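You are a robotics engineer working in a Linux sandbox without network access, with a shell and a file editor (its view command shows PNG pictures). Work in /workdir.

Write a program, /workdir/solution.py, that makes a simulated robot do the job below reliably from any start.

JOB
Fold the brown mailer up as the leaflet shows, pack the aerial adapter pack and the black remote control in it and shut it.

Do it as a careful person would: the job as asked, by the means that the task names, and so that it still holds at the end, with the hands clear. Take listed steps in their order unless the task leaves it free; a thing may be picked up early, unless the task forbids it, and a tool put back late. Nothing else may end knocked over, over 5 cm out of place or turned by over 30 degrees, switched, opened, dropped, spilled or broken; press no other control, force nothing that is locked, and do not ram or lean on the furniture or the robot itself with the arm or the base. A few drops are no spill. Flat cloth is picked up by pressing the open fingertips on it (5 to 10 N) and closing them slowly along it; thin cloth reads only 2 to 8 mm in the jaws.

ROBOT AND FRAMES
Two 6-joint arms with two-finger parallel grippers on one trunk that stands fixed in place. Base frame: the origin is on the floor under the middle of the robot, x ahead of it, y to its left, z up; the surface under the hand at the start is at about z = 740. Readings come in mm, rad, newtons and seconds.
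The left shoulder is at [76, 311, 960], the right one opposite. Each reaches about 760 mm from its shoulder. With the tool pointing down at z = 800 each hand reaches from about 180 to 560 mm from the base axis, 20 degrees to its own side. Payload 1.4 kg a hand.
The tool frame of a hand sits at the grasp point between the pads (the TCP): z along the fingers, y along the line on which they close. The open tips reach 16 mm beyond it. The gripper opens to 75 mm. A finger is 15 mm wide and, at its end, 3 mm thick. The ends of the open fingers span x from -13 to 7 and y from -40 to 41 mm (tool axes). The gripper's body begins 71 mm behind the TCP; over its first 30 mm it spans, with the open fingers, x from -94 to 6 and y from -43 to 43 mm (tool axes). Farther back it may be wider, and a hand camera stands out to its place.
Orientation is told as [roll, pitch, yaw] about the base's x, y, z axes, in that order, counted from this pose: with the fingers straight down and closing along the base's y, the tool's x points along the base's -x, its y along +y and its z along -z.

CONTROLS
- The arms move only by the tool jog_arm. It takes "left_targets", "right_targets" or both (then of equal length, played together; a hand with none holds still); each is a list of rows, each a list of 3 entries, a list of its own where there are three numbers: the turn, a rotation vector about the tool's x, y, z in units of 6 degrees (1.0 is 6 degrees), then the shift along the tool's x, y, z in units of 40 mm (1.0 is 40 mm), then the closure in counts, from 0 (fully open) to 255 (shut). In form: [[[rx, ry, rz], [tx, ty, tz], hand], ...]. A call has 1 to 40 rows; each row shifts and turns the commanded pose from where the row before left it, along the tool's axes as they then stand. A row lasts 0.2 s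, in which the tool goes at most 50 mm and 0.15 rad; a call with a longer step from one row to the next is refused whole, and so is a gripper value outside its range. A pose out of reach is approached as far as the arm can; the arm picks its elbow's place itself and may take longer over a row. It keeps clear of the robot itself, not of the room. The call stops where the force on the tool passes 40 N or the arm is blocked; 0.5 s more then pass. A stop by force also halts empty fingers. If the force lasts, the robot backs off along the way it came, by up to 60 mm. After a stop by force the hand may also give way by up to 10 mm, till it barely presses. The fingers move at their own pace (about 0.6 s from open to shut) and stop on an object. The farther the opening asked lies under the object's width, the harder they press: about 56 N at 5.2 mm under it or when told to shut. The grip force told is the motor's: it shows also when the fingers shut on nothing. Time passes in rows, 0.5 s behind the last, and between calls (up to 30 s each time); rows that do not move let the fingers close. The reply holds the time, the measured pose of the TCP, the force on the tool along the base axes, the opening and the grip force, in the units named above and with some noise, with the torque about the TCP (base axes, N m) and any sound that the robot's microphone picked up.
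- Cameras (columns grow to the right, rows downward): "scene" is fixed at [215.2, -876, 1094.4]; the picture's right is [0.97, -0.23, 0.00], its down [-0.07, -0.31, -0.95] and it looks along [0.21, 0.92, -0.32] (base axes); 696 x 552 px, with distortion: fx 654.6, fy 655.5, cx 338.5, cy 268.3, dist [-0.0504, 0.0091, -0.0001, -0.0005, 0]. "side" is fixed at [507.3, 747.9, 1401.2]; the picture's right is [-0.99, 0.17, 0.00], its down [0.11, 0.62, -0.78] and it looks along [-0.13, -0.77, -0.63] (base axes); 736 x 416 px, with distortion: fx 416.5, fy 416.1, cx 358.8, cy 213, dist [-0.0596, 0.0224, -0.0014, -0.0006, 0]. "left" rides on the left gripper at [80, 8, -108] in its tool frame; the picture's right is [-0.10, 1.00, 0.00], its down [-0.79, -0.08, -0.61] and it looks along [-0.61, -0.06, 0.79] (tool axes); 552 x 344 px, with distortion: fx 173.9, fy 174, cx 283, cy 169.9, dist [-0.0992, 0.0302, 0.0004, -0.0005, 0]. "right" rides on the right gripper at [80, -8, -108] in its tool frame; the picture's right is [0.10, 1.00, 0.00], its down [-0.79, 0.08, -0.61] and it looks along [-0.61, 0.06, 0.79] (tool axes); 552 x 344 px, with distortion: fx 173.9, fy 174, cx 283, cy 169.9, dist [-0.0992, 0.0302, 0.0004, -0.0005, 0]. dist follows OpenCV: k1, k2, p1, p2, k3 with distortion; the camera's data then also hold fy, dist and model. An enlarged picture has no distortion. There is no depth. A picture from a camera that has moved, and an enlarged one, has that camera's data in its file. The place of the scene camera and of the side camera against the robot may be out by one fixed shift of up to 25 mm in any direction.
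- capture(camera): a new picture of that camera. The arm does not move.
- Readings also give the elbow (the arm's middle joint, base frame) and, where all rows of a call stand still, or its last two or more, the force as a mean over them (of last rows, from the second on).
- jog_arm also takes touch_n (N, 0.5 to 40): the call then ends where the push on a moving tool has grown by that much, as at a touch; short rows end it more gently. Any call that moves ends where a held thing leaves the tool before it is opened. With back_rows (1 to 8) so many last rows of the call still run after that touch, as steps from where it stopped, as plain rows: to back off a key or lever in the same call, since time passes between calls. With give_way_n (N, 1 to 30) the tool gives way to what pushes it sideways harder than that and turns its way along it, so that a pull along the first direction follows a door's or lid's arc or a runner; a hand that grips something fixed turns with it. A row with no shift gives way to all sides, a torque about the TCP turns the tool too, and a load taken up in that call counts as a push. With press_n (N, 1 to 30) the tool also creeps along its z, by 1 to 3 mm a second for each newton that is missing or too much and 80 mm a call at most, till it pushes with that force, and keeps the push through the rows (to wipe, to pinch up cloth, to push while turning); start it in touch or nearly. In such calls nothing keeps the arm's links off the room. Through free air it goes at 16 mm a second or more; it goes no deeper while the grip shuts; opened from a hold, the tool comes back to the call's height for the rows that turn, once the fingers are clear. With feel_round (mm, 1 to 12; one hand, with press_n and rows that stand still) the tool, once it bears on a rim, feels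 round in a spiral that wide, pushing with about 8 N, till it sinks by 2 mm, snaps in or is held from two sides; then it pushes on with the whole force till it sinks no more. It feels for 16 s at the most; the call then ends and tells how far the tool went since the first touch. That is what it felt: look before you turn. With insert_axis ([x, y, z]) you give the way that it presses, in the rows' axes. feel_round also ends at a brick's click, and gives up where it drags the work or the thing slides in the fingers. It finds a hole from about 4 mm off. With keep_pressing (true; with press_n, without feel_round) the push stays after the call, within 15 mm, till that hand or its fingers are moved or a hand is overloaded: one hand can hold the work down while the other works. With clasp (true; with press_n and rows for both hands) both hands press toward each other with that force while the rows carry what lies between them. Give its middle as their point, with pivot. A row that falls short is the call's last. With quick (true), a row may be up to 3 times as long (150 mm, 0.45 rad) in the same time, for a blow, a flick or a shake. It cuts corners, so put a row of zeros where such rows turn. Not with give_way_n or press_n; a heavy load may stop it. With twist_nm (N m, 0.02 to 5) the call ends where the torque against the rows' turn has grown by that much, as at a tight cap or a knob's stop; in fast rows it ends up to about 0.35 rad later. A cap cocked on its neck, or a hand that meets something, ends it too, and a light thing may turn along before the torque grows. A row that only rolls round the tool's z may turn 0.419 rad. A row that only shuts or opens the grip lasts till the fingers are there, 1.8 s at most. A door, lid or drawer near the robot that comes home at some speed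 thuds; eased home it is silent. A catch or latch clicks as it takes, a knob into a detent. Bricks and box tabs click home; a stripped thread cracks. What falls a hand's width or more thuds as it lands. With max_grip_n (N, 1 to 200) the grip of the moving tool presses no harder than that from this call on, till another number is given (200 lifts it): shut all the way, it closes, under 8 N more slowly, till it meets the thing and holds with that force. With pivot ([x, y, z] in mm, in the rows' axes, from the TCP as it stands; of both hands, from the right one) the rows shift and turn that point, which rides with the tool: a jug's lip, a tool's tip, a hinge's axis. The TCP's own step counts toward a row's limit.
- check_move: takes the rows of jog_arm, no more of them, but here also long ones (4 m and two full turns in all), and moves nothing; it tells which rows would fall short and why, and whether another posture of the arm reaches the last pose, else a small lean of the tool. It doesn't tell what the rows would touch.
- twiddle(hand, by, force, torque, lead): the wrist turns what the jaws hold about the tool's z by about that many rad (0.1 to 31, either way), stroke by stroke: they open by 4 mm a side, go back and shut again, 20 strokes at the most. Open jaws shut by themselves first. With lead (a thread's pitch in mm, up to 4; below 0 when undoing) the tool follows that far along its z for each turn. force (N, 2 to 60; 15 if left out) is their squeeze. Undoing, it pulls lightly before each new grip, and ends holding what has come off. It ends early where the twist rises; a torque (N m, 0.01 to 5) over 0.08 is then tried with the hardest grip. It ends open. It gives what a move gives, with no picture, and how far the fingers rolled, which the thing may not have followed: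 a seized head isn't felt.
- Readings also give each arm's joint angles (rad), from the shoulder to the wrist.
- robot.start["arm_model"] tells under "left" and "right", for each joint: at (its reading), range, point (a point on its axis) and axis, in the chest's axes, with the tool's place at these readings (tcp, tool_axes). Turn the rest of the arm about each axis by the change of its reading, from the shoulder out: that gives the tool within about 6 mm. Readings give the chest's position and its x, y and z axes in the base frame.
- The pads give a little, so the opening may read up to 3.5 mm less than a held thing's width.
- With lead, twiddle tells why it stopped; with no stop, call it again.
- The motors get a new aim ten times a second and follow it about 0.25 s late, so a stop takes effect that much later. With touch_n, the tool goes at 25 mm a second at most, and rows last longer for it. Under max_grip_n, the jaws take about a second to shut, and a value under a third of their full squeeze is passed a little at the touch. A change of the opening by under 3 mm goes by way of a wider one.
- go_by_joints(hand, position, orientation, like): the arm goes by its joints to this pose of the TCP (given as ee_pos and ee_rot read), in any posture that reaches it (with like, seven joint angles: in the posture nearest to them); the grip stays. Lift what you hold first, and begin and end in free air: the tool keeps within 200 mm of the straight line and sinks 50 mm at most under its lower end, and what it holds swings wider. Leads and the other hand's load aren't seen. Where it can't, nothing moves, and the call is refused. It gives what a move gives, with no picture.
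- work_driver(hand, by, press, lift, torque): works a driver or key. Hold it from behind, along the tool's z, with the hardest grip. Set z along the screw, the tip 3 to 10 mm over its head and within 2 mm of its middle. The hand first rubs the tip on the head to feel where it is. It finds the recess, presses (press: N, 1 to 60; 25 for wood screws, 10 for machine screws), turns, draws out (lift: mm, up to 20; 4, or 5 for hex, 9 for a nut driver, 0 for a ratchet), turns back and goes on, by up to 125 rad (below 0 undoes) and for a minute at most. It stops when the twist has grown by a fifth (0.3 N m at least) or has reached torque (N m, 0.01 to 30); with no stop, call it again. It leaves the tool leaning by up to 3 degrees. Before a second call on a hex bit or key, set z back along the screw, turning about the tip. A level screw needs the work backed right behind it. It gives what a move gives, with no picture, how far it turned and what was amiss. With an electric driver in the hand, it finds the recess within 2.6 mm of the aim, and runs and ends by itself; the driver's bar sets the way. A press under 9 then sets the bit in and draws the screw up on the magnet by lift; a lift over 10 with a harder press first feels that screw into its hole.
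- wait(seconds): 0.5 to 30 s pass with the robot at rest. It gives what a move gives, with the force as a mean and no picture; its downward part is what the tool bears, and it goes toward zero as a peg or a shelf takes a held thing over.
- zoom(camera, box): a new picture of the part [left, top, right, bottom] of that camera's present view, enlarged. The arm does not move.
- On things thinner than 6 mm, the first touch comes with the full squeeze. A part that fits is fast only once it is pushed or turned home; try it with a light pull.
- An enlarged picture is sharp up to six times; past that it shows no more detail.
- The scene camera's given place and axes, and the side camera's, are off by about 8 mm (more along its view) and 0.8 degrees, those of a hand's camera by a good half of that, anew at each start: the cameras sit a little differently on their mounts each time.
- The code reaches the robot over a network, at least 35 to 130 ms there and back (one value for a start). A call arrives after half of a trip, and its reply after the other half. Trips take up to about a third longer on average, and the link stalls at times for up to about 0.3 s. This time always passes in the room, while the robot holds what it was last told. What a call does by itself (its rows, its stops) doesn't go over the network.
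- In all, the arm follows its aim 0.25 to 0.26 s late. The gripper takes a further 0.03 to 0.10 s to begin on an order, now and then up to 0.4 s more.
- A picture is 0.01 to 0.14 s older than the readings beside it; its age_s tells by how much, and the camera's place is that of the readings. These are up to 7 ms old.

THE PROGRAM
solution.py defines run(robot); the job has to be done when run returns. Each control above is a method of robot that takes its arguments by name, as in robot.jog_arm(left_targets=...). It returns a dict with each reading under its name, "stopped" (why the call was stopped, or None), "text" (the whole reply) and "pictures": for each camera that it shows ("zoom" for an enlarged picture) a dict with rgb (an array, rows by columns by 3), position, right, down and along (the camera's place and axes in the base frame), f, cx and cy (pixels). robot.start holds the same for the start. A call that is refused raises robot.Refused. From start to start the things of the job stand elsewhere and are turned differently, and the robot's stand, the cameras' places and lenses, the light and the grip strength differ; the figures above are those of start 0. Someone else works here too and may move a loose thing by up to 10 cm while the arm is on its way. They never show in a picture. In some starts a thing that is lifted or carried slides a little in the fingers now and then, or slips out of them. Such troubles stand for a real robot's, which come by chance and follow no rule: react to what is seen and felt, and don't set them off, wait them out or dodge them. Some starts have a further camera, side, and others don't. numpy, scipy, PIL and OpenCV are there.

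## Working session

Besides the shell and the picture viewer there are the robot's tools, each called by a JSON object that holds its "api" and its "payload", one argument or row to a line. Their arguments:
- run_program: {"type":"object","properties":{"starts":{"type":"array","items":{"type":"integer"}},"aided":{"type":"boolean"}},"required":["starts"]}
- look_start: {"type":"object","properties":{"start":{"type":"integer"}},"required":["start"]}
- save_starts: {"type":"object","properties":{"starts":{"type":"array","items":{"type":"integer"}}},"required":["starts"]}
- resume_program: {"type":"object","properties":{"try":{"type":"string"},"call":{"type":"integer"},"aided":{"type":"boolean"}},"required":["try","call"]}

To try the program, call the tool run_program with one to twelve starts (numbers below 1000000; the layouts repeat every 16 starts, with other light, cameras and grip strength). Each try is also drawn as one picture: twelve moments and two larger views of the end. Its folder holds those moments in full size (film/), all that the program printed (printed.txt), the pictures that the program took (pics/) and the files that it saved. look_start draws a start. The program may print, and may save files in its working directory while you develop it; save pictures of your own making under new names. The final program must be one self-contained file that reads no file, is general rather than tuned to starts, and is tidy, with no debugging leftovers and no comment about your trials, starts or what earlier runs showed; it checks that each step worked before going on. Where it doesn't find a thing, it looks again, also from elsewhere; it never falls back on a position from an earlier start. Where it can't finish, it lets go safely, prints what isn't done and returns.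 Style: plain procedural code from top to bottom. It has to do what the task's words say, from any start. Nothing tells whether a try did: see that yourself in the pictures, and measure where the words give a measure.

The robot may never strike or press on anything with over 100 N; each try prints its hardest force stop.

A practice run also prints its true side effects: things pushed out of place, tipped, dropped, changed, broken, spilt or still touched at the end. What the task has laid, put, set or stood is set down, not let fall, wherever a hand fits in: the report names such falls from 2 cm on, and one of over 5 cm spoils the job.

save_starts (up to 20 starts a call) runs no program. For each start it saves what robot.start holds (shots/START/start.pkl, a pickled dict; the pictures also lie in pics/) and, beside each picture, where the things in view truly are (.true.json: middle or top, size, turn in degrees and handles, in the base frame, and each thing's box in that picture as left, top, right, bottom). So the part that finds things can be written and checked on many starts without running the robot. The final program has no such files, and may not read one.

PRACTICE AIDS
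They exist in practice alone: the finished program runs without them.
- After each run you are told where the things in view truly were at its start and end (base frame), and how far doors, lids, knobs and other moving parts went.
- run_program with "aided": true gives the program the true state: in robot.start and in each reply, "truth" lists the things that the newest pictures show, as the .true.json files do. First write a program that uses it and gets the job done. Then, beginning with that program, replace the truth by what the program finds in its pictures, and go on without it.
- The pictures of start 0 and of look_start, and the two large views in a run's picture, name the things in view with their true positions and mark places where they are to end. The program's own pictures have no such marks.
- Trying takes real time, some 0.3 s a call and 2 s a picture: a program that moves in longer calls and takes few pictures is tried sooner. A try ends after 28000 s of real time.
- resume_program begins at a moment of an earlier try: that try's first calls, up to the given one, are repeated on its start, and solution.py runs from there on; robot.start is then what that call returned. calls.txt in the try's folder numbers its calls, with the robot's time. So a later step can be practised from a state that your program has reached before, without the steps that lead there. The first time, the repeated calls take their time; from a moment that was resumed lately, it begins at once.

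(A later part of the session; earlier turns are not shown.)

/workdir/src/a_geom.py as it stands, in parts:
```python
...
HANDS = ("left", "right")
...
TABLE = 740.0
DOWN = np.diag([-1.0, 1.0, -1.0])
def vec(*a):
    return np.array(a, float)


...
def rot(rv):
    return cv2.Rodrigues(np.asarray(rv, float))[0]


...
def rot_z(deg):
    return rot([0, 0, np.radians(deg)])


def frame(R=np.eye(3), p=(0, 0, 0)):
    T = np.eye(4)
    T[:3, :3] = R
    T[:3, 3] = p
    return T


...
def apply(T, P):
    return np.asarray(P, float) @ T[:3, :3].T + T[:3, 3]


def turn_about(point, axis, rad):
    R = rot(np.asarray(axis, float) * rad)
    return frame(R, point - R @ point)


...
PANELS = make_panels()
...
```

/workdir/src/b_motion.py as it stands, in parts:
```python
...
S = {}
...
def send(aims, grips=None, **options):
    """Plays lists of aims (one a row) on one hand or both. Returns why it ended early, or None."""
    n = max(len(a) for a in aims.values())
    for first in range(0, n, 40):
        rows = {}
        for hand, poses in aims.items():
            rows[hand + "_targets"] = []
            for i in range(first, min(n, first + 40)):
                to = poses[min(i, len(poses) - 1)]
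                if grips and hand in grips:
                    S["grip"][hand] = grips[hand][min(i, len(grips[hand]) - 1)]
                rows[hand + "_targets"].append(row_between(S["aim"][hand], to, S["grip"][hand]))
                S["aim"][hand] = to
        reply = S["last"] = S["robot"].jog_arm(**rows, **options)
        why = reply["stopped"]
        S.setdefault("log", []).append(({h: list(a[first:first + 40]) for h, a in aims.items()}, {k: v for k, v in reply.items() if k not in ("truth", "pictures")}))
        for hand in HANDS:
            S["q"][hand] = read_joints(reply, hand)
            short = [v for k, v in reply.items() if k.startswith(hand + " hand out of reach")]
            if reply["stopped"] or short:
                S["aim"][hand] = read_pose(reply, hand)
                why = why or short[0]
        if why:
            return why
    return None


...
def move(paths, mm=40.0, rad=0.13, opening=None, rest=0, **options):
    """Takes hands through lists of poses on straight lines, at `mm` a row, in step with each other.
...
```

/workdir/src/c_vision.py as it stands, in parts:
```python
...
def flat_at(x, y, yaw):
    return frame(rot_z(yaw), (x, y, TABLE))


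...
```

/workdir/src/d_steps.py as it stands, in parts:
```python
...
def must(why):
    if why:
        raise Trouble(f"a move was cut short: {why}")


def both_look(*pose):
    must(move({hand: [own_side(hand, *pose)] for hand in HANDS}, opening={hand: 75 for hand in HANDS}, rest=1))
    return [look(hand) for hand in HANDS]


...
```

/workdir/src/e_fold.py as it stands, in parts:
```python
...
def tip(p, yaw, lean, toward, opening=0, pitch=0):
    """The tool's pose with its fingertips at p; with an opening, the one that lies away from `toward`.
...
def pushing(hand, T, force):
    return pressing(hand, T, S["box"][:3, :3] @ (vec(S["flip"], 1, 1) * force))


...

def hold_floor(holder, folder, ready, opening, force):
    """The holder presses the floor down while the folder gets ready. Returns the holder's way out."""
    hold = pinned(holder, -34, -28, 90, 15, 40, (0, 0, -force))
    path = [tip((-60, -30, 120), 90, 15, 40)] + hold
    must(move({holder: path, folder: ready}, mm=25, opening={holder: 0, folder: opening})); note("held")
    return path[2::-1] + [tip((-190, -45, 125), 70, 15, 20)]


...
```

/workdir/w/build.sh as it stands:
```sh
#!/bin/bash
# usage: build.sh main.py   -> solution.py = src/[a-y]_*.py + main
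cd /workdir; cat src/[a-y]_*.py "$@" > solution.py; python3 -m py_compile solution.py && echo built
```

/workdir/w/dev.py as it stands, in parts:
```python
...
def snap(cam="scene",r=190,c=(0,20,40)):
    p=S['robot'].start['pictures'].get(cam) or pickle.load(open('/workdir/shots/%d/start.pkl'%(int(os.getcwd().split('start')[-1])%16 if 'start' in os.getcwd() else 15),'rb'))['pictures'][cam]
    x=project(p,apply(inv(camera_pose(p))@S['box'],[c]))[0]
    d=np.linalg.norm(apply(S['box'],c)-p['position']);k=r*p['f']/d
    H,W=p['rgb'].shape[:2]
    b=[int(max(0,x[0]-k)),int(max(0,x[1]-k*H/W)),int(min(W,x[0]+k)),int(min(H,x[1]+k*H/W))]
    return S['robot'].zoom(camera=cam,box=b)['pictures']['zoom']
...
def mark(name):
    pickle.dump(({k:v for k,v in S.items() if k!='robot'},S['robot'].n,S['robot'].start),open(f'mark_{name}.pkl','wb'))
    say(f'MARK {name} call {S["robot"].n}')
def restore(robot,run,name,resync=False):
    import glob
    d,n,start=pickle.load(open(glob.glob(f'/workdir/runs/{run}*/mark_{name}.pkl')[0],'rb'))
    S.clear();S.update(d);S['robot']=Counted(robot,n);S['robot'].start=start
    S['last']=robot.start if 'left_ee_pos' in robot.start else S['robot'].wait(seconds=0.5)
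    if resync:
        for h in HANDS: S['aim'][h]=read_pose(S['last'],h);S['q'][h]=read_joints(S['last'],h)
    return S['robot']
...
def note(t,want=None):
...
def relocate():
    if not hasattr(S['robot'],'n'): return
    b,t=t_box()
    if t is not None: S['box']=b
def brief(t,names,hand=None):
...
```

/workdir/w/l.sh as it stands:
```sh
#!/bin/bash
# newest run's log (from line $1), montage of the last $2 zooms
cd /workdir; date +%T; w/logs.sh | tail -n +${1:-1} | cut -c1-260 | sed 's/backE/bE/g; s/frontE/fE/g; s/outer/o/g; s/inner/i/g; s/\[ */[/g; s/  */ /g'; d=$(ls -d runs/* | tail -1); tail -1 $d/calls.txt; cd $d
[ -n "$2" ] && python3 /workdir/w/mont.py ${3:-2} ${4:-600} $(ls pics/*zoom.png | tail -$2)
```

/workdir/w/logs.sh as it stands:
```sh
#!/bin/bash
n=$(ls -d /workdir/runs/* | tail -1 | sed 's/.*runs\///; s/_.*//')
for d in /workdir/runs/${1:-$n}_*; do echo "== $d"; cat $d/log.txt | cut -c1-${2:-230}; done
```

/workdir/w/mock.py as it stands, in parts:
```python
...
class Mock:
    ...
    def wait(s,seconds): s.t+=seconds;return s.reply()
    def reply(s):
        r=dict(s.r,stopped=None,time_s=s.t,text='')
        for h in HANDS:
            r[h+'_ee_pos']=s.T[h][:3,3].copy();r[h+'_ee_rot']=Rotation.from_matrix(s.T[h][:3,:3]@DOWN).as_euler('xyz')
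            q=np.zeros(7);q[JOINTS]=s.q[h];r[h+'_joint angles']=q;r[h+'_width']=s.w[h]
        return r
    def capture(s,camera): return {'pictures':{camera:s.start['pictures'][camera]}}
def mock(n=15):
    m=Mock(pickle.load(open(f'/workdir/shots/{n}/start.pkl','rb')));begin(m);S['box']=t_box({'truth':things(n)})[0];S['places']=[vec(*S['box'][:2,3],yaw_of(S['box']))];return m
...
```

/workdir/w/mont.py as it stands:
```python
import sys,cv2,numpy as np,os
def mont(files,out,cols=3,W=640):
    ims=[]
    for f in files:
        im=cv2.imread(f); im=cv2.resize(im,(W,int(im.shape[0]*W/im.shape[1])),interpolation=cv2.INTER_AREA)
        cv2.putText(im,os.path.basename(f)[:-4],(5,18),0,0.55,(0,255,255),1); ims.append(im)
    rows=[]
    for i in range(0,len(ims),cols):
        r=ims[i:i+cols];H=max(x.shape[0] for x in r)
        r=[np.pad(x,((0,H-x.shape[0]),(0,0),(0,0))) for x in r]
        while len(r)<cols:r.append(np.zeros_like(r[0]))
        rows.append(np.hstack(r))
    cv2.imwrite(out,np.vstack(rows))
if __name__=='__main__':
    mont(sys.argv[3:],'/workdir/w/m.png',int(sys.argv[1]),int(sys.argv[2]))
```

{"api": "resume_program", "payload": {
  "try": "052_start15",
  "call": 141,
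  "aided": true
}}

```text
start 15: the program ran to its end; ended at 332 s after 12 calls; force stops 0; side effects: kit box front is still touched; picture: runs/053_start15/film.png
truly, at the start (base frame, mm): brown mailer middle [297.0, -20.0, 741.0], turned -88.0 degrees; aerial adapter pack middle [283.0, -416.0, 750.0], turned 65.0 degrees; brown mailer inside top [301.0, -20.0, 743.0], turned -88.0 degrees; black remote control middle [354.0, 287.0, 749.0], turned -84.0 degrees; brown mailer right inner wall middle [306.0, -214.0, 741.0], turned to 0.0 degrees (shut 90.0, open 0.0); brown mailer right wall top middle [304.0, -179.0, 741.0], turned to 0.0 degrees (shut 90.0, open 0.0); brown mailer right outer wall middle [303.0, -145.0, 741.0], turned to -0.0 degrees (shut 90.0, open 0.0); brown mailer left outer wall middle [292.0, 105.0, 741.0], turned to -0.0 degrees (shut 90.0, open 0.0); brown mailer left wall top middle [290.0, 140.0, 741.0], turned to 0.0 degrees (shut 90.0, open 0.0); brown mailer right back ear middle [389.0, -131.0, 741.0], turned to 0.0 degrees (shut 90.0, open 0.0); brown mailer left back ear middle [379.0, 99.0, 741.0], turned to 0.0 degrees (shut 90.0, open 0.0); brown mailer left inner wall middle [289.0, 174.0, 741.0], turned to 0.0 degrees (shut 90.0, open 0.0); brown mailer right front ear middle [216.0, -138.0, 741.0], turned to -0.0 degrees (shut 90.0, open 0.0); brown mailer left front ear middle [206.0, 91.0, 741.0], turned to -0.0 degrees (shut 90.0, open 0.0); brown mailer back wall middle [385.0, -16.0, 741.0], turned to -0.0 degrees (shut 90.0, open 0.0); brown mailer left lid wing middle [467.0, 93.0, 741.0], turned to 0.0 degrees (shut 90.0, open 0.0)
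truly, at the end (base frame, mm): brown mailer middle [394.0, -3.0, 742.0], turned -89.0 degrees; aerial adapter pack middle [283.0, -416.0, 750.0], turned 65.0 degrees; brown mailer inside top [398.0, -3.0, 743.0], turned -89.0 degrees; black remote control middle [354.0, 287.0, 749.0], turned -84.0 degrees; brown mailer left front ear middle [360.0, 85.0, 772.0], turned to 92.6 degrees (shut 90.0, open 0.0); brown mailer front wall middle [337.0, -4.0, 773.0], turned to 88.7 degrees (shut 90.0, open 0.0); brown mailer left back ear middle [428.0, 86.0, 774.0], turned to 91.9 degrees (shut 90.0, open 0.0); brown mailer left outer wall middle [392.0, 122.0, 742.0], turned to 0.8 degrees (shut 90.0, open 0.0); brown mailer right wall top middle [396.0, -93.0, 805.0], turned to 80.3 degrees (shut 90.0, open 0.0); brown mailer right lid wing middle [462.0, -107.0, 859.0], turned to 0.1 degrees (shut 90.0, open 0.0); brown mailer left wall top middle [391.0, 157.0, 742.0], turned to 0.1 degrees (shut 90.0, open 0.0); brown mailer back wall middle [455.0, -2.0, 773.0], turned to 83.1 degrees (shut 90.0, open 0.0); brown mailer right outer wall middle [396.0, -97.0, 773.0], turned to 89.6 degrees (shut 90.0, open 0.0); brown mailer right inner wall middle [396.0, -90.0, 775.0], turned to 98.9 degrees (shut 90.0, open 0.0); brown mailer left lid wing middle [454.0, 103.0, 860.0], turned to 11.7 degrees (shut 90.0, open 0.0); brown mailer right back ear middle [431.0, -93.0, 775.0], turned to 89.8 degrees (shut 90.0, open 0.0)
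truly, parts that move: brown mailer right inner wall turns from 90 (shut) to 0 (open) degrees: 0 at the start, 0 to 112.7 on the way, 98.9 at the end; brown mailer right wall top turns from 90 (shut) to 0 (open) degrees: 0 at the start, 0 to 80.4 on the way, 80.3 at the end; brown mailer right outer wall turns from 90 (shut) to 0 (open) degrees: -0 at the start, -0 to 90.2 on the way, 89.6 at the end; brown mailer left outer wall turns from 90 (shut) to 0 (open) degrees: -0 at the start, -0 to 0.8 on the way, 0.8 at the end; brown mailer left wall top turns from 90 (shut) to 0 (open) degrees: 0 at the start, 0 to 0.1 on the way, 0.1 at the end; brown mailer right back ear turns from 90 (shut) to 0 (open) degrees: 0 at the start, 0 to 89.8 on the way, 89.8 at the end; brown mailer left back ear turns from 90 (shut) to 0 (open) degrees: 0 at the start, 0 to 91.9 on the way, 91.9 at the end; brown mailer left inner wall turns from 90 (shut) to 0 (open) degrees: 0 at the start, 0 to 0 on the way, 0 at the end
```

```bash
cd /workdir && w/l.sh 1 2
```

```text
00:22:41
== /workdir/runs/053_start15
start o+=90 top+=76 i+=103 back=83 front=89 R[188 -27 111]F[0 1 0]w45 off-1,2,0,t0
 []
above o+=90 top+=76 i+=103 back=nan front=89 R[88 -12 95]F[1 -2 0]w0 off0,0,0,t0
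 []
70 o+=90 top+=76 i+=103 back=nan front=89 R[88 -12 75]F[0 0 0]w0 off0,0,0,t0
 []
f4 o+=90 top+=76 i+=103 back=nan front=89 R[91 -17 68]F[2 -2 4]w0 off0,0,0,t0
 []
f8 o+=90 top+=76 i+=103 back=nan front=89 R[92 -18 67]F[0 -1 10]w0 off0,0,0,t0
 []
f16 o+=90 top+=77 i+=102 back=nan front=89 R[93 -19 66]F[0 0 17]w0 off0,0,0,t0
 []
f24 o+=90 top+=80 i+=99 back=nan front=89 [heard: click, click] R[96 -22 61]F[0 0 26]w0 off0,0,0,t0
 ['heard']
f30 o+=90 top+=80 i+=99 back=nan front=89 R[97 -23 59]F[-2 1 33]w0 off0,0,0,t0
 []
left o+=90 top+=80 i+=99 back=83 front=89 R[188 -13 111]F[-1 0 0]w0 off0,0,0,t0
 []
MARK end call 122
153 332.3 s zoom
```

```bash
cd /workdir && python3 - <<'E'
s=open('src/e_fold.py').read()
i=s.index('def hold_floor')
s=s[:i]+'''def wall_grip(tilt=0, shift=(0, 0, 0)):
    """The holder's pose on the front wall, with the folder's side of the mailer tilted up."""
    return tip(apply(turn_about(vec(-93, 0, 0), vec(0, -1, 0), np.radians(tilt)), vec(-52, -56.5, 35) + shift), 0, 28 + tilt, 0)


def hold_front(holder, folder):
    """The holder pinches the front wall and presses the mailer down by it."""
    path = [wall_grip(0, (-70, -35, 95)), wall_grip(0, (-12, -20, 55)), wall_grip(0, (-3, -20, 10)), wall_grip()]
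    must(move({holder: path[:2], folder: [tip((210, 0, 120), 60, 40, 180)]}, opening={holder: 55, folder: 0}))
    must(move({holder: path[2:]}, mm=18))
    must(move({holder: path[3:]}, opening={holder: 0}))
    must(move({holder: [pushing(holder, wall_grip(), (0, 0, -16))]}, mm=15)); note("held")


def let_go(holder):
    must(move({holder: [wall_grip()]}, mm=15))
    must(move({holder: [wall_grip()]}, opening={holder: 40}))
    must(move({holder: [wall_grip(0, (-12, 0, 55)), wall_grip(0, (-140, 0, 95))]}, mm=25)); note("let go")


def fold_ears(folder):
    """Folds both ears on the folder's side in, nearly flat against their walls."""
    must(move({folder: [tip((200, 30, 110), 20, 43, 190)]}))
    for s, towards in ((1, (190, 188, 160, 132)), (-1, (170, 170, 183, 202))):
        def at(e, r=38, off=7, w=25):
            u, v = rot_z(-e)[:2, :2] @ (r, off)
            return tip((90 + u, s * (56.5 + v), w), 20, 43, np.interp(e, (-40, 0, 90, 165), towards))
        must(move({folder: [at(-20, 90, 20, 45), at(-40, 55, 20)]}, mm=25))
        must(move({folder: [at(e) for e in range(-40, 211, 25)]}, mm=14, rest=4)); note("flat")
        must(move({folder: [at(e) for e in (170, 140, 110, 80)] + [at(70, 50, 50, 40)]}, mm=18)); note("ear")
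        S["angles"][("back" if s > 0 else "front") + " ear" + "+-"[S["flip"] < 0]] = 90
    must(move({folder: [tip((200, -20, 110), 60, 40, 180)]}, mm=25))


def roll_side(folder, holder):
    """Stands a side wall up and rolls its inner half over the ears till its tabs sit in the floor's slots."""
    def at(u, w, lean, opening=0, v=-30):
        return tip((u, v, w), 90, lean, 180, opening, 10)
    behind = [at(190, 60, 55, v=60), at(160, 32, 62, v=105), at(72, 32, 62, v=105)]
    must(move({folder: behind}, mm=30))
    must(move({folder: [at(72, 36, 62, v=66), pushing(folder, at(72, 36, 62, v=62), (0, -3, 0))]}, mm=12, rest=2)); note("upright")
    must(move({folder: [at(72, 36, 62, v=80), at(160, 36, 62, v=80), at(255, 50, 55, v=0), at(255, 25, 55)]}, mm=30))
    must(move({holder: [wall_grip(), wall_grip(9, (0, 0, 4))]}, mm=15, rad=0.05)); note("tilted")
    must(move({folder: [at(250, 10, 58), at(185, 10, 58)]}, mm=20)); note("under")
    must(move({holder: [wall_grip(), pushing(holder, wall_grip(), (0, 0, -16))]}, mm=15, rad=0.05)); note("down")
    arc = [at(93.3 + 78 * np.cos(a), 1.5 + 78 * np.sin(a), 60) for a in np.radians(np.arange(12, 93, 10))]
    must(move({folder: arc}, mm=12)); note("stands")
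    roll = ((130, 22, 60, 75), (94, 24, 60, 75), (93, 28, 45, 72), (93, 28, 30, 64), (93, 26, 15, 52), (93, 24, 0, 40), (93, 28, 0, 24))
    must(move({folder: [at(*r) for r in roll]}, mm=12, opening={folder: [r[3] for r in roll]})); note("rolled")
    S["clicks"] = 0
    must(move({folder: [at(90, 34, 0)]}, opening={folder: 0}, max_grip_n=10)); note("gripped")
    must(move({folder: [at(90, 10, 0), pushing(folder, at(90, 10, 0), (0, 0, -20))]}, mm=8)); note("slid")
    must(move({folder: [at(90, 20, 0)]}, opening={folder: 40}, max_grip_n=200))
    must(move({folder: [at(90, 90, 0)]}, mm=25)); note("open")
    press = tip((86, -15, 66), 90, 0, 0, 0, 18)
    must(move({folder: [frame(p=(0, 0, 22)) @ press]}, opening={folder: 0}))
    must(move({folder: [press, pushing(folder, press, (0, 0, -26))]}, mm=8, rest=1)); note("pressed")
    must(move({folder: [press, at(90, 95, 0), at(200, 120, 25)]}, mm=25)); note("seated")
    S["angles"].update({n + "+-"[S["flip"] < 0]: 90 for n in ("outer", "top", "inner")})
'''
open('src/e_fold.py','w').write(s)
s=open('src/b_motion.py').read()
s=s.replace('''        why = reply["stopped"]
''','''        why = reply["stopped"]
        S["clicks"] = S.get("clicks", 0) + str(reply.get("heard")).count("click")
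''')
open('src/b_motion.py','w').write(s)
E
cat > w/t15.py <<'E'
exec(open('/workdir/w/col.py').read());exec(open('/workdir/w/mock.py').read())
FF=False
m=mock();S['box']=flat_at(390,0,-90);S['flip']=1;L,R=HANDS
both_look(340,220,880);m.worst={};m.near={}
S['angles']={'back':75,'front':88,**{a+' ear'+b:-30 for a in('front','back') for b in '+-'}}
hold_front(L,R);fold_ears(R);let_go(L);S['flip']=-1
hold_front(R,L);fold_ears(L);roll_side(L,R);let_go(R);S['flip']=1
S['angles']['back']=86
hold_front(L,R);roll_side(R,L);let_go(L)
E
python3 w/t15.py
cat > w/e15.py <<'E'
def main(robot):
    robot=restore(robot,'049','turned');S['flip']=1
    L,R=HANDS
    robot.capture(camera='side');S['last']=robot.wait(seconds=0.5);relocate()
    hold_front(L,R);fold_ears(R);let_go(L);S['flip']=-1;relocate()
    hold_front(R,L);fold_ears(L);mark('ears');roll_side(L,R);let_go(R);S['flip']=1;relocate();mark('one')
    hold_front(L,R);roll_side(R,L);let_go(L);relocate()
    both_look(340,220,880)
    snap(r=170,c=(0,0,70));snap('side',r=170,c=(0,0,70))
E
w/build.sh w/dev.py w/e15.py
```

```text
   held t=8 l.fin/front=1 l.tip/front=0
   flat t=18 gap=23 r.body/wing+=12 r.cam/wing+=17 r.fin/back=0 r.fin/back ear+=1 r.fin/wing+=5 r.tip/back=0 r.tip/back ear+=-1
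   ear t=21 gap=24 r.tip/back=3 r.tip/back ear+=9
   flat t=29 r.fin/front=0 r.fin/front ear+=-1 r.tip/front=-1 r.tip/front ear+=-1
   ear t=32 r.fin/front=0 r.fin/front ear+=1 r.tip/front=-1
   let go t=38 l.fin/front=1 l.tip/front=0
   held t=45 r.fin/front=1 r.tip/front=0
   flat t=55 gap=20 l.body/wing-=12 l.fin/back=0 l.fin/back ear-=0 l.fin/wing-=5 l.tip/back=-1 l.tip/back ear-=-1
   ear t=58 gap=21 l.tip/back=3 l.tip/back ear-=9
   flat t=66 l.fin/front=0 l.fin/front ear-=-1 l.tip/front=-1 l.tip/front ear-=-1
   ear t=69 l.fin/front=0 l.fin/front ear-=0 l.tip/front=0
   upright t=76 l.body/wing-=1 l.fin/back=6 l.fin/back ear-=6 l.fin/wing-=0 l.tip/back=0 l.tip/back ear-=-1
   tilted t=80 l.body/wing-=7 l.fin/back ear-=6 l.fin/wing-=1 l.tip/back=0 l.tip/back ear-=1 r.fin/front=1 r.tip/front=0
   under t=82 l.tip/inner-=7
   down t=83 r.fin/front=1 r.tip/front=0
   rolled t=92 gap=40 l.fin/front ear-=2 l.tip/front ear-=-1
   gripped t=93 l.fin/front ear-=4 l.tip/front ear-=-1
   slid t=94 l.fin/back ear-=6 l.fin/front ear-=-1 l.tip/back ear-=8 l.tip/front ear-=-1
   pressed t=99 l.tip/front ear-=7
   seated t=101 l.tip/front ear-=7
   let go t=105 r.fin/front=1 r.tip/front=0
   held t=113 l.fin/front=1 l.fin/inner-=9 l.tip/front=0
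   upright t=117 r.body/wing+=0 r.fin/back=4 r.fin/back ear+=4 r.fin/wing+=1 r.tip/back=0 r.tip/back ear+=0
   tilted t=122 l.fin/front=1 l.fin/inner-=3 l.fin/top-=6 l.tip/front=0 r.body/wing+=4 r.fin/back=7 r.fin/wing+=1 r.tip/back=8
   under t=123 r.tip/inner+=7
   down t=125 l.fin/front=1 l.fin/inner-=4 l.fin/top-=6 l.tip/front=0
   rolled t=134 gap=41 r.arm/tuck=15 r.body/lid=16 r.body/wing+=16 r.fin/front ear+=2 r.tip/back ear+=9 r.tip/front ear+=-1
   gripped t=135 r.arm/tuck=15 r.body/lid=17 r.body/wing+=17 r.fin/front ear+=4 r.tip/front ear+=-1
   slid t=136 r.arm/tuck=13 r.body/lid=15 r.body/wing+=15 r.fin/back ear+=1 r.fin/front ear+=-1 r.tip/back ear+=2 r.tip/front ear+=-1
   open t=138 r.arm/tuck=14 r.body/lid=16 r.body/wing+=16
   pressed t=141 r.tip/front ear+=7
   seated t=143 r.tip/front ear+=7
   let go t=147 l.fin/front=1 l.fin/inner-=9 l.fin/top-=9 l.tip/front=0
built
```

```bash
cd /workdir && python3 - <<'E'
s=open('src/e_fold.py').read()
s=s.replace("vec(-52, -56.5, 35) + shift), 0, 28 + tilt, 0)","vec(-54, -56.5, 41) + shift), 0, 38 + tilt, 0)")
s=s.replace("def at(e, r=38, off=7, w=25):","def at(e, r=38, off=7, w=29):").replace("w), 20, 43, np.interp(e","w), 20, 46, np.interp(e")
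open('src/e_fold.py','w').write(s)
E
python3 w/t15.py | grep -v "^ *\(held\|let go\|down\)" | sed 's/[lr]\.\(tip\|fin\)\/[a-z +-]*=[-0-9]*//g'
```

```text
   flat t=18 r.body/wing+=15     
   ear t=21 
   flat t=29    
   ear t=32   
   flat t=55 l.body/wing-=15     
   ear t=58 
   flat t=66 l.body/inner-=16    
   ear t=69 l.body/inner-=16   
   upright t=76 l.body/wing-=1     
   tilted t=80 l.body/wing-=7       
   under t=82 
   rolled t=92  
   gripped t=93  
   slid t=94    
   pressed t=99 
   seated t=101 
   upright t=117 r.body/wing+=0     
   tilted t=122      r.body/wing+=4   
   under t=123 
   rolled t=134 r.arm/tuck=15 r.body/lid=16 r.body/wing+=16   
   gripped t=135 r.arm/tuck=15 r.body/lid=17 r.body/wing+=17  
   slid t=136 r.arm/tuck=13 r.body/lid=15 r.body/wing+=15    
   open t=138 r.arm/tuck=14 r.body/lid=16 r.body/wing+=16
   pressed t=141 
   seated t=143 
```

```bash
cd /workdir && python3 - <<'E'
s=open('src/e_fold.py').read()
a=s.index("    behind = [");b=s.index("    must(move({holder: [wall_grip(), wall_grip(9")
s=s[:a]+'''    behind = [tip(p, 90, 64, 180, 0, -8) for p in ((190, 60, 50), (160, 105, 32), (74, 105, 32), (74, 64, 36), (74, 84, 36), (165, 84, 36))]
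    must(move({folder: behind[:3]}, mm=30))
    must(move({folder: [behind[3], pushing(folder, behind[3], (0, -3, 0))]}, mm=12, rest=2)); note("upright")
    must(move({folder: behind[4:] + [at(255, 50, 55, v=0), at(255, 25, 55)]}, mm=30))
'''+s[b:]
open('src/e_fold.py','w').write(s)
E
python3 w/t15.py | grep "upright\|tilted"; w/build.sh w/dev.py w/e15.py
```

```text
   upright t=76 -maxx=-586 jl4=2 l.body/wing-=3 l.fin/wing-=2 l.tip/back=0 l.tip/back ear-=-1
   tilted t=80 -maxx=-563 l.body/wing-=11 l.fin/wing-=6 r.fin/front=3 r.fin/front ear+=4 r.tip/front=0
   upright t=118 -maxx=-586 jr4=2 r.body/wing+=11 r.fin/back=8 r.fin/wing+=5 r.tip/back=-1 r.tip/back ear+=0
   tilted t=122 -maxx=-563 l.fin/front=1 l.fin/inner-=1 l.fin/outer-=7 l.fin/top-=3 l.tip/front=0
built
```

{"api": "resume_program", "payload": {
  "try": "049_start15",
  "call": 89,
  "aided": true
}}

```text
start 15: the program ran to its end; ended at 327 s after 52 calls; force stops 0; side effects: kit box front is still touched; picture: runs/054_start15/film.png
truly, at the start (base frame, mm): brown mailer middle [297.0, -20.0, 741.0], turned -88.0 degrees; aerial adapter pack middle [283.0, -416.0, 750.0], turned 65.0 degrees; brown mailer inside top [301.0, -20.0, 743.0], turned -88.0 degrees; black remote control middle [354.0, 287.0, 749.0], turned -84.0 degrees; brown mailer right inner wall middle [306.0, -214.0, 741.0], turned to 0.0 degrees (shut 90.0, open 0.0); brown mailer right wall top middle [304.0, -179.0, 741.0], turned to 0.0 degrees (shut 90.0, open 0.0); brown mailer right outer wall middle [303.0, -145.0, 741.0], turned to -0.0 degrees (shut 90.0, open 0.0); brown mailer left outer wall middle [292.0, 105.0, 741.0], turned to -0.0 degrees (shut 90.0, open 0.0); brown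 mailer left wall top middle [290.0, 140.0, 741.0], turned to 0.0 degrees (shut 90.0, open 0.0); brown mailer right back ear middle [389.0, -131.0, 741.0], turned to 0.0 degrees (shut 90.0, open 0.0); brown mailer left back ear middle [379.0, 99.0, 741.0], turned to 0.0 degrees (shut 90.0, open 0.0); brown mailer left inner wall middle [289.0, 174.0, 741.0], turned to 0.0 degrees (shut 90.0, open 0.0); brown mailer right front ear middle [216.0, -138.0, 741.0], turned to -0.0 degrees (shut 90.0, open 0.0); brown mailer left front ear middle [206.0, 91.0, 741.0], turned to -0.0 degrees (shut 90.0, open 0.0); brown mailer back wall middle [385.0, -16.0, 741.0], turned to -0.0 degrees (shut 90.0, open 0.0); brown mailer left lid wing middle [467.0, 93.0, 741.0], turned to 0.0 degrees (shut 90.0, open 0.0)
truly, at the end (base frame, mm): brown mailer middle [399.0, -6.0, 742.0], turned -89.0 degrees; aerial adapter pack middle [283.0, -416.0, 750.0], turned 65.0 degrees; brown mailer inside top [403.0, -6.0, 743.0], turned -89.0 degrees; black remote control middle [359.0, 255.0, 749.0], turned -76.0 degrees; brown mailer left front ear middle [366.0, 84.0, 772.0], turned to 90.0 degrees (shut 90.0, open 0.0); brown mailer front wall middle [342.0, -6.0, 773.0], turned to 89.1 degrees (shut 90.0, open 0.0); brown mailer left outer wall middle [397.0, 119.0, 742.0], turned to 0.1 degrees (shut 90.0, open 0.0); brown mailer left wall top middle [397.0, 153.0, 744.0], turned to 37.1 degrees (shut 90.0, open 0.0); brown mailer left back ear middle [458.0, 110.0, 772.0], turned to 1.8 degrees (shut 90.0, open 0.0); brown mailer right lid wing middle [469.0, -110.0, 859.0], turned to 1.1 degrees (shut 90.0, open 0.0); brown mailer right inner wall middle [401.0, -200.0, 744.0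], turned to 1.2 degrees (shut 90.0, open 0.0); brown mailer back wall middle [460.0, -5.0, 773.0], turned to 80.7 degrees (shut 90.0, open 0.0); brown mailer left inner wall middle [396.0, 181.0, 764.0], turned to -1.2 degrees (shut 90.0, open 0.0); brown mailer right wall top middle [401.0, -166.0, 742.0], turned to 1.2 degrees (shut 90.0, open 0.0); brown mailer left lid wing middle [466.0, 100.0, 859.0], turned to 1.1 degrees (shut 90.0, open 0.0); brown mailer right front ear middle [368.0, -95.0, 772.0], turned to 92.7 degrees (shut 90.0, open 0.0)
truly, parts that move: brown mailer right inner wall turns from 90 (shut) to 0 (open) degrees: 0 at the start, 0 to 1.3 on the way, 1.2 at the end; brown mailer right wall top turns from 90 (shut) to 0 (open) degrees: 0 at the start, 0 to 5.2 on the way, 1.2 at the end; brown mailer right outer wall turns from 90 (shut) to 0 (open) degrees: -0 at the start, -0.1 to 2.6 on the way, 0.7 at the end; brown mailer left outer wall turns from 90 (shut) to 0 (open) degrees: -0 at the start, -0.1 to 2.6 on the way, 0.1 at the end; brown mailer left wall top turns from 90 (shut) to 0 (open) degrees: 0 at the start, 0 to 49.6 on the way, 37.1 at the end; brown mailer right back ear turns from 90 (shut) to 0 (open) degrees: 0 at the start, -29.6 to 10.1 on the way, 1.2 at the end; brown mailer left back ear turns from 90 (shut) to 0 (open) degrees: 0 at the start, -29.6 to 10.6 on the way, 1.8 at the end; brown mailer left inner wall turns from 90 (shut) to 0 (open) degrees: 0 at the start, -1.2 to 13.4 on the way, -1.2 at the end
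```

```bash
cd /workdir && w/l.sh 1 2
```

```text
00:37:30
== /workdir/runs/054_start15
held t=207 L[-56 -60 38]F[0 1 20]w2 R[208 1 123]F[0 0 0]w0 off1,1,-1,z1,t0 back=72 bE+=-10 bE-=-10 front=89 fE-=-40
flat t=217 L[-63 -57 39]F[-3 -1 22]w3 R[81 94 40]F[10 1 3]w0 off-16,10,6,z1,t0 back=102 bE+=10 lid=12 wing+=10
ear t=220 L[-62 -62 39]F[-4 -1 24]w2 R[155 29 42]F[0 0 1]w0 off-7,-2,-2,z1,t0 back=86 bE+=2 fE+=-40 wing+=1
flat t=228 R[53 -53 30]F[0 4 -1]w0 off-8,-1,-1,z1,t0 fE+=172
ear t=231 R[152 -25 42]F[-1 1 -1]w0 off-7,-1,-1,z1,t0 fE+=93
let go t=238 L[-192 -57 137]F[1 1 -1]w40 R[197 -17 111]F[0 2 0]w0 off-2,3,0,z1,t0 
held t=247 L[-208 1 121]F[0 0 0]w0 R[57 -55 39]F[-3 1 19]w2 off0,3,1,z1,t0 back=83 lid=6
flat t=257 L[-77 95 41]F[-10 0 4]w0 R[68 -54 39]F[4 -1 21]w3 off19,11,-6,z1,t0 back=101 bE-=11 lid=12 wing-=10
ear t=260 L[-151 29 43]F[1 0 1]w0 R[67 -58 39]F[4 -1 22]w3 off11,-1,2,z1,t0 back=86 bE-=2 wing-=1
flat t=268 L[-51 -52 29]F[-1 4 -1]w0 off11,-0,1,z1,t0 fE-=172
ear t=271 L[-151 -28 39]F[-1 2 -2]w0 off11,-0,1,z1,t0 fE-=93
MARK ears call 87
upright t=278 L[-73 56 36]F[0 2 1]w0 off11,-0,1,z1,t0 back=100
tilted t=284 L[-253 -29 30]F[-1 0 0]w0 R[62 -51 55]F[0 0 3]w2 off2,5,0,z23,t9 back=85 lid=6 o+=3 top+=5
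under t=285 L[-183 -27 9]F[-2 2 -2]w0 off2,5,0,z23,t9 
down t=288 R[61 -56 39]F[1 0 19]w2 off6,3,0,z1,t0 i-=13 o+=1 o-=3 top+=1 top-=15
stands t=292 L[-89 -29 80]F[0 1 0]w0 off6,3,0,z1,t0 i-=-0 o-=1 top-=50
rolled t=297 L[-80 -30 27]F[0 0 0]w24 off6,3,0,z1,t0 back=81 top-=37
gripped t=299 L[-86 -30 34]F[-1 -1 0]w6 off6,3,0,z1,t0 fE-=84
slid t=302 L[-86 -30 2]F[2 0 20]w3 off5,3,0,z1,t0 front=90 fE-=90
open t=304 L[-89 -29 90]F[-1 0 -1]w40 off5,3,0,z1,t0 
pressed t=309 L[-134 -91 5]F[-1 0 1]w0 off5,3,0,z1,t0 
seated t=312 L[-196 -30 118]F[1 0 0]w0 off5,3,0,z1,t0 
let go t=317 R[194 -58 138]F[0 1 0]w40 off4,4,0,z0,t0 
MARK one call 105
held t=326 L[-56 -60 38]F[0 0 18]w3 R[209 1 124]F[0 0 0]w0 off0,1,0,z1,t0 
 ~~~~^^^^^^^
 File "solution.py", line 1083, in main
 hold_front(L,R);roll_side(R,L);let_go(L);relocate()
 ~~~~~~~~~^^^^^
 File "solution.py", line 968, in roll_side
 must(move({folder: behind[:3]}, mm=30))
 ~~~~^^^^^^^^^^^^^^^^^^^^^^^^^^^^^
 File "solution.py", line 308, in move
 return send({hand: aims_for(hand, poses[hand] + rest * poses[hand][-1:]) for hand in paths}, grips, **options)
 ~~~~~~~~^^^^^^^^^^^^^^^^^^^^^^^^^^^^^^^^^^^^^^^^^^^^^
 File "solution.py", line 237, in aims_for
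 raise Trouble(f"the {hand} hand does not reach {np.round(T[:3, 3])}")
<run_path>.Trouble: the right hand does not reach [486. -194. 788.]

fail t=326 off0,1,0,z1,t0 
MARK end call 110
141 326.6 s zoom
```

View /workdir/w/m.png

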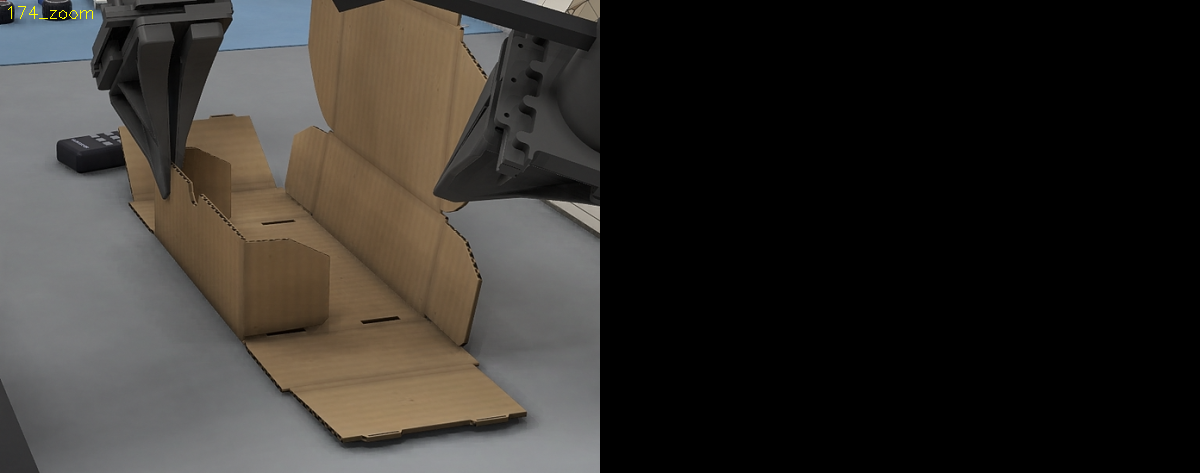

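```bash
cd /workdir && python3 - <<'E'
exec(open('src/a_geom.py').read())
for k in ('back ear+','wing+','lid','tuck','front','inner+'): print(k,PANELS[k])
E
cat > w/e16.py <<'E'
def main(robot):
    robot=restore(robot,'049','turned');S['flip']=1
    L,R=HANDS;folder=R
    robot.capture(camera='side');S['last']=robot.wait(seconds=0.5);relocate()
    hold_front(L,R)
    move({folder: [tip((200, 30, 110), 20, 43, 190)]})
    s=1;towards=(190, 188, 160, 132)
    def at(e, r=38, off=7, w=29):
        u, v = rot_z(-e)[:2, :2] @ (r, off)
        return tip((90 + u, s * (56.5 + v), w), 20, 46, np.interp(e, (-40, 0, 90, 165), towards))
    def b(t): brief(t,['back','back ear+','lid','wing+'],R)
    b('s')
    move({folder: [at(-20, 90, 20, 45)]}, mm=25);b('a')
    move({folder: [at(-40, 55, 20)]}, mm=25);b('b')
    for e in (-40,-15,10,35,60):
        move({folder:[at(e)]},mm=14);b(str(e))
        if e in(10,35): snap(r=130,c=(90,60,70))
E
w/build.sh w/dev.py w/e16.py
```

```text
back ear+ ('back', (90.0, 0), (0, -1), [(90.2, 59.8), (138.7, 59.8), (142.3, 63.6), (142.3, 101.6), (117.7, 115.3), (90.2, 117.2)])
wing+ ('lid', (82.0, 0), (0, -1), [(82, 122), (90.2, 123.2), (100, 127.4), (109.2, 134.2), (117.8, 143), (135.2, 168.2), (135.2, 203), (82, 222)])
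lid ('back', (0, 119.4), (1, 0), [(82, 119.4), (82, 229), (-82, 229), (-82, 119.4)])
tuck ('lid', (0, 229), (1, 0), [(77.2, 229), (77.2, 263.5), (75.2, 272.4), (70.3, 279.2), (63.3, 283.7), (55, 285.3), (-55, 285.3), (-63.3, 283.7), (-70.3, 279.2), (-75.2, 272.4), (-77.2, 263.5), (-77.2, 229)])
front ('floor', (0, -56.5), (-1, 0), [(90.2, -56.5), (90.2, -119.4), (11.2, -119.4), (9.7, -113.8), (5.6, -109.7), (0.1, -108.4), (-0.1, -108.4), (-5.6, -109.7), (-9.7, -113.8), (-11.2, -119.4), (-90.2, -119.4), (-90.2, -56.5)])
inner+ ('top+', (163.2, 0), (0, -1), [(163.2, 53.6), (223.5, 50.7), (223.5, 40.6), (226.5, 38.6), (226.5, 20.8), (223.5, 18.8), (223.5, -18.8), (226.5, -20.8), (226.5, -38.6), (223.5, -40.6), (223.5, -50.7), (163.2, -53.6)])
built
```

{"api": "resume_program", "payload": {
  "try": "049_start15",
  "call": 89,
  "aided": true
}}

```text
start 15: the program ran to its end; ended at 217 s after 16 calls; force stops 0; side effects: kit box front is still touched; kit box right back ear is still touched; picture: runs/055_start15/film.png
truly, at the start (base frame, mm): brown mailer middle [297.0, -20.0, 741.0], turned -88.0 degrees; aerial adapter pack middle [283.0, -416.0, 750.0], turned 65.0 degrees; brown mailer inside top [301.0, -20.0, 743.0], turned -88.0 degrees; black remote control middle [354.0, 287.0, 749.0], turned -84.0 degrees; brown mailer right inner wall middle [306.0, -214.0, 741.0], turned to 0.0 degrees (shut 90.0, open 0.0); brown mailer right wall top middle [304.0, -179.0, 741.0], turned to 0.0 degrees (shut 90.0, open 0.0); brown mailer right outer wall middle [303.0, -145.0, 741.0], turned to -0.0 degrees (shut 90.0, open 0.0); brown mailer left outer wall middle [292.0, 105.0, 741.0], turned to -0.0 degrees (shut 90.0, open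 0.0); brown mailer left wall top middle [290.0, 140.0, 741.0], turned to 0.0 degrees (shut 90.0, open 0.0); brown mailer right back ear middle [389.0, -131.0, 741.0], turned to 0.0 degrees (shut 90.0, open 0.0); brown mailer left back ear middle [379.0, 99.0, 741.0], turned to 0.0 degrees (shut 90.0, open 0.0); brown mailer left inner wall middle [289.0, 174.0, 741.0], turned to 0.0 degrees (shut 90.0, open 0.0); brown mailer right front ear middle [216.0, -138.0, 741.0], turned to -0.0 degrees (shut 90.0, open 0.0); brown mailer left front ear middle [206.0, 91.0, 741.0], turned to -0.0 degrees (shut 90.0, open 0.0); brown mailer back wall middle [385.0, -16.0, 741.0], turned to -0.0 degrees (shut 90.0, open 0.0); brown mailer left lid wing middle [467.0, 93.0, 741.0], turned to 0.0 degrees (shut 90.0, open 0.0)
truly, at the end (base frame, mm): brown mailer middle [392.0, -5.0, 743.0], turned -90.0 degrees; aerial adapter pack middle [283.0, -416.0, 750.0], turned 65.0 degrees; brown mailer inside top [396.0, -5.0, 744.0], turned -90.0 degrees; black remote control middle [354.0, 287.0, 749.0], turned -84.0 degrees; brown mailer right back ear middle [437.0, -118.0, 773.0], turned to 17.2 degrees (shut 90.0, open 0.0); brown mailer left front ear middle [318.0, 104.0, 771.0], turned to -40.2 degrees (shut 90.0, open 0.0); brown mailer right outer wall middle [392.0, -130.0, 743.0], turned to -0.0 degrees (shut 90.0, open 0.0); brown mailer right wall top middle [393.0, -164.0, 743.0], turned to 0.0 degrees (shut 90.0, open 0.0); brown mailer front wall middle [335.0, -5.0, 773.0], turned to 89.8 degrees (shut 90.0, open 0.0); brown mailer right lid wing middle [425.0, -110.0, 860.0], turned to 0.1 degrees (shut 90.0, open 0.0); brown mailer right inner wall middle [393.0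, -199.0, 743.0], turned to 0.0 degrees (shut 90.0, open 0.0); brown mailer left outer wall middle [392.0, 120.0, 743.0], turned to 0.3 degrees (shut 90.0, open 0.0); brown mailer left lid wing middle [424.0, 101.0, 859.0], turned to 0.8 degrees (shut 90.0, open 0.0); brown mailer right front ear middle [319.0, -114.0, 771.0], turned to -40.2 degrees (shut 90.0, open 0.0); brown mailer left wall top middle [392.0, 155.0, 743.0], turned to 0.0 degrees (shut 90.0, open 0.0); brown mailer left back ear middle [448.0, 110.0, 774.0], turned to -9.9 degrees (shut 90.0, open 0.0)
truly, parts that move: brown mailer right inner wall turns from 90 (shut) to 0 (open) degrees: 0 at the start, 0 to 0 on the way, 0 at the end; brown mailer right wall top turns from 90 (shut) to 0 (open) degrees: 0 at the start, 0 to 0 on the way, 0 at the end; brown mailer right outer wall turns from 90 (shut) to 0 (open) degrees: -0 at the start, -0 to 0.2 on the way, -0 at the end; brown mailer left outer wall turns from 90 (shut) to 0 (open) degrees: -0 at the start, -0 to 0.3 on the way, 0.3 at the end; brown mailer left wall top turns from 90 (shut) to 0 (open) degrees: 0 at the start, 0 to 0 on the way, 0 at the end; brown mailer right back ear turns from 90 (shut) to 0 (open) degrees: 0 at the start, -10.3 to 17.2 on the way, 17.2 at the end; brown mailer left back ear turns from 90 (shut) to 0 (open) degrees: 0 at the start, -9.9 to 0 on the way, -9.9 at the end; brown mailer left inner wall turns from 90 (shut) to 0 (open) degrees: 0 at the start, 0 to 0 on the way, -0 at the end
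```

```bash
cd /workdir && w/l.sh 1 2
```

```text
00:40:25
== /workdir/runs/055_start15
held t=207 L[-56 -60 39]F[-1 1 21]w3 R[208 2 123]F[-1 -1 0]w0 off1,1,-1,z1,t0 back=72 bE+=-10 bE-=-10 front=89 fE-=-40
s back=72 back ear+=-10 lid=nan wing+=0 R[199 33 114]F[1 0 0]w0 off1,1,-1,t0
a back=72 back ear+=-10 lid=nan wing+=0 R[166 109 50]F[-1 -5 1]w0 off0,1,-1,t0
b back=72 back ear+=-10 lid=7 wing+=0 R[119 110 34]F[1 1 -1]w0 off0,1,-1,t0
-40 back=72 back ear+=-10 lid=7 wing+=0 R[116 88 28]F[1 4 -1]w0 off0,1,-1,t0
-15 back=76 back ear+=-5 lid=7 wing+=0 R[123 77 31]F[-2 -2 0]w0 off0,1,-1,t0
10 back=86 back ear+=6 lid=nan wing+=0 R[126 62 32]F[0 3 -1]w0 off1,1,-1,t0
35 back=nan back ear+=15 lid=nan wing+=0 R[126 49 31]F[0 4 -2]w0 off1,1,-1,t0
60 back=nan back ear+=17 lid=nan wing+=0 R[122 46 33]F[2 4 -1]w0 off1,1,-1,t1
MARK end call 74
105 216.7 s jog_arm
```

View /workdir/w/m.png

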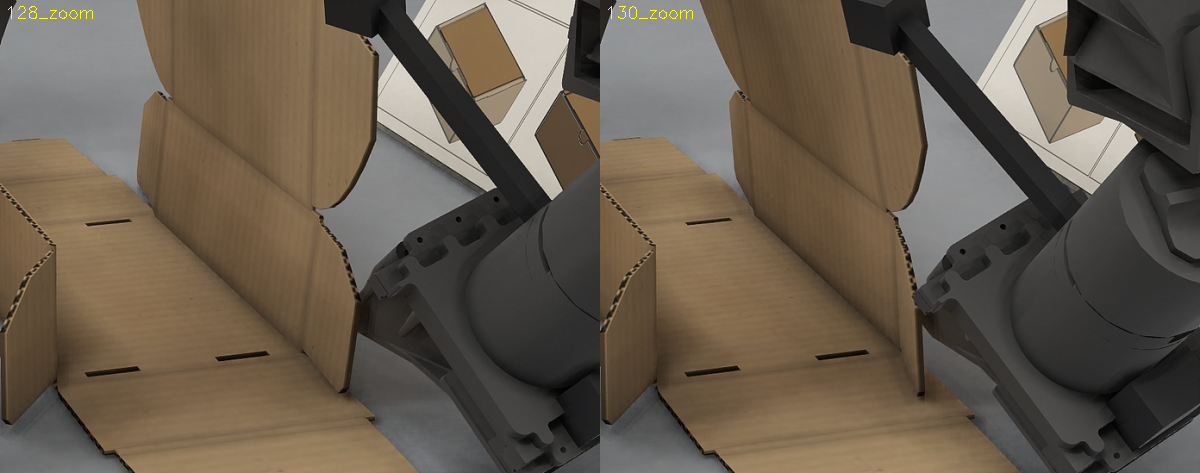

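```bash
cd /workdir && cat w/build.sh && python3 - <<'E'
s=open('src/e_fold.py').read()
a=s.index("def fold_ears");b=s.index("def roll_side")
s=s[:a]+'''def fold_ears(folder):
    """Folds both ears on the folder's side in, nearly flat against their walls. The back ear is pushed low down
    at first: a higher push would turn its wall instead."""
    def back(e, r=38, off=7):
        u, v = rot_z(-e)[:2, :2] @ (r, off)
        w, yaw, lean, toward = (np.interp(e, (40, 100, 165), x) for x in ((11, 24, 28), (88, 40, 20), (58, 46, 46), (180, 158, 132)))
        return tip((90 + u, 56.5 + v, w), yaw, lean, toward)

    def front(e, r=38, off=7):
        u, v = rot_z(-e)[:2, :2] @ (r, off)
        return tip((90 + u, -56.5 - v, 28), 20, 45, np.interp(e, (0, 90, 165), (170, 183, 202)))
    up = frame(p=(0, 0, 25))
    for at in (back, front):
        must(move({folder: [up @ at(-10, 95, 20), up @ at(-40, 60, 20), at(-40, 50, 18)]}, mm=30))
        must(move({folder: [at(e) for e in range(-40, 211, 25)]}, mm=14, rest=4)); note("flat")
        must(move({folder: [at(e) for e in (170, 140, 110)] + [at(100, 40, 25), up @ at(100, 50, 70)]}, mm=18)); note("ear")
        S["angles"][at.__name__ + " ear" + "+-"[S["flip"] < 0]] = 90
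    must(move({folder: [tip((200, -20, 110), 60, 40, 180)]}, mm=25))


'''+s[b:]
a=s.index("    behind = [");b=s.index("    must(move({folder: behind[:3]")
s=s[:a]+'''    behind = [tip(p, 90, 67, 180) for p in ((190, 50, 50), (160, 92, 32), (76, 92, 32), (76, 64, 35), (76, 82, 35), (165, 82, 35))]
'''+s[b:]
open('src/e_fold.py','w').write(s)
open('src/f_pack.py','w').write('''
# ---------------------------------------------------------------- packing


def thing_grip(place, fin, pitch, floor=TABLE):
    """The tool's pose across a thing whose middle is at `place` and whose length lies along `fin`."""
    R = rot_z(fin) @ DOWN @ rot((0, -np.radians(pitch), 0))
    return frame(R, vec(*place, floor + 6) - R @ vec(0, 0, 16))


def shift_thing(hand, take, put, over):
    """Takes a thing at one grip and sets it down at another, carrying it `over` mm up."""
    up, near = frame(p=(0, 0, over)), frame(p=(0, 0, 40))
    must(move({hand: [up @ take, near @ take]}, opening={hand: 75}))
    must(move({hand: [take]}, mm=15))
    must(move({hand: [take]}, opening={hand: 0}, max_grip_n=30)); note("taken")
    must(move({hand: [near @ take, up @ take, up @ put]}, mm=25)); note("carried")
    must(move({hand: [near @ put, put]}, mm=15)); note("set")
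    must(move({hand: [put]}, opening={hand: 62}, max_grip_n=200))
    must(move({hand: [up @ put]}, mm=25)); note("released")
''')
E
python3 w/t15.py | grep -v "^ *\(held\|let go\|down\)" | cut -c1-200
```

```text
#!/bin/bash
# usage: build.sh main.py   -> solution.py = src/[a-y]_*.py + main
cd /workdir; cat src/[a-y]_*.py "$@" > solution.py; python3 -m py_compile solution.py && echo built
   flat t=17 -maxx=-568 r.body/wing+=15 r.fin/back=3 r.fin/back ear+=-1 r.fin/wing+=7 r.tip/back=-1 r.tip/back ear+=-1 r.tip/outer+=8
   ear t=19 r.tip/back=3
   flat t=27 r.fin/front=0 r.fin/front ear+=-1 r.tip/front=-1 r.tip/front ear+=-1
   ear t=30 r.fin/front=0 r.fin/front ear+=1 r.tip/front=0
   flat t=52 -maxx=-572 l.body/wing-=15 l.fin/back=4 l.fin/back ear-=1 l.fin/wing-=6 l.tip/back=-1 l.tip/back ear-=-1 l.tip/outer-=8
   ear t=54 l.tip/back=3
   flat t=62 l.body/inner-=17 l.fin/front=0 l.fin/front ear-=1 l.tip/front=-1 l.tip/front ear-=0
   ear t=65 l.body/inner-=17 l.fin/front=-1 l.fin/front ear-=5 l.tip/front=0
   upright t=71 l.body/wing-=8 l.fin/wing-=8 l.tip/back=-1 l.tip/back ear-=0
   tilted t=76 l.body/wing-=12 l.fin/wing-=7 l.tip/back=7 r.fin/front=3 r.fin/front ear+=4 r.tip/front=0
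   under t=77 l.tip/inner-=7
   rolled t=88 l.fin/front ear-=2 l.tip/front ear-=-1
   gripped t=89 l.fin/front ear-=4 l.tip/front ear-=-1
   slid t=90 l.fin/back ear-=6 l.fin/front ear-=-1 l.tip/back ear-=8 l.tip/front ear-=-1
   pressed t=95 l.tip/front ear-=7
   seated t=97 l.tip/front ear-=7
   upright t=113 r.body/wing+=15 r.fin/wing+=9 r.tip/back=0 r.tip/back ear+=2
   tilted t=117 l.fin/front=1 l.fin/inner-=1 l.fin/outer-=7 l.fin/top-=3 l.tip/front=0
   under t=119 r.tip/inner+=7
   rolled t=129 r.arm/tuck=15 r.body/lid=16 r.body/wing+=16 r.fin/front ear+=2 r.tip/back ear+=9 r.tip/front ear+=-1
   gripped t=130 r.arm/tuck=15 r.body/lid=17 r.body/wing+=17 r.fin/front ear+=4 r.tip/front ear+=-1
   slid t=132 r.arm/tuck=13 r.body/lid=15 r.body/wing+=15 r.fin/back ear+=1 r.fin/front ear+=-1 r.tip/back ear+=2 r.tip/front ear+=-1
   open t=134 r.arm/tuck=14 r.body/lid=16 r.body/wing+=16
   pressed t=136 r.tip/front ear+=7
   seated t=138 r.tip/front ear+=7
```

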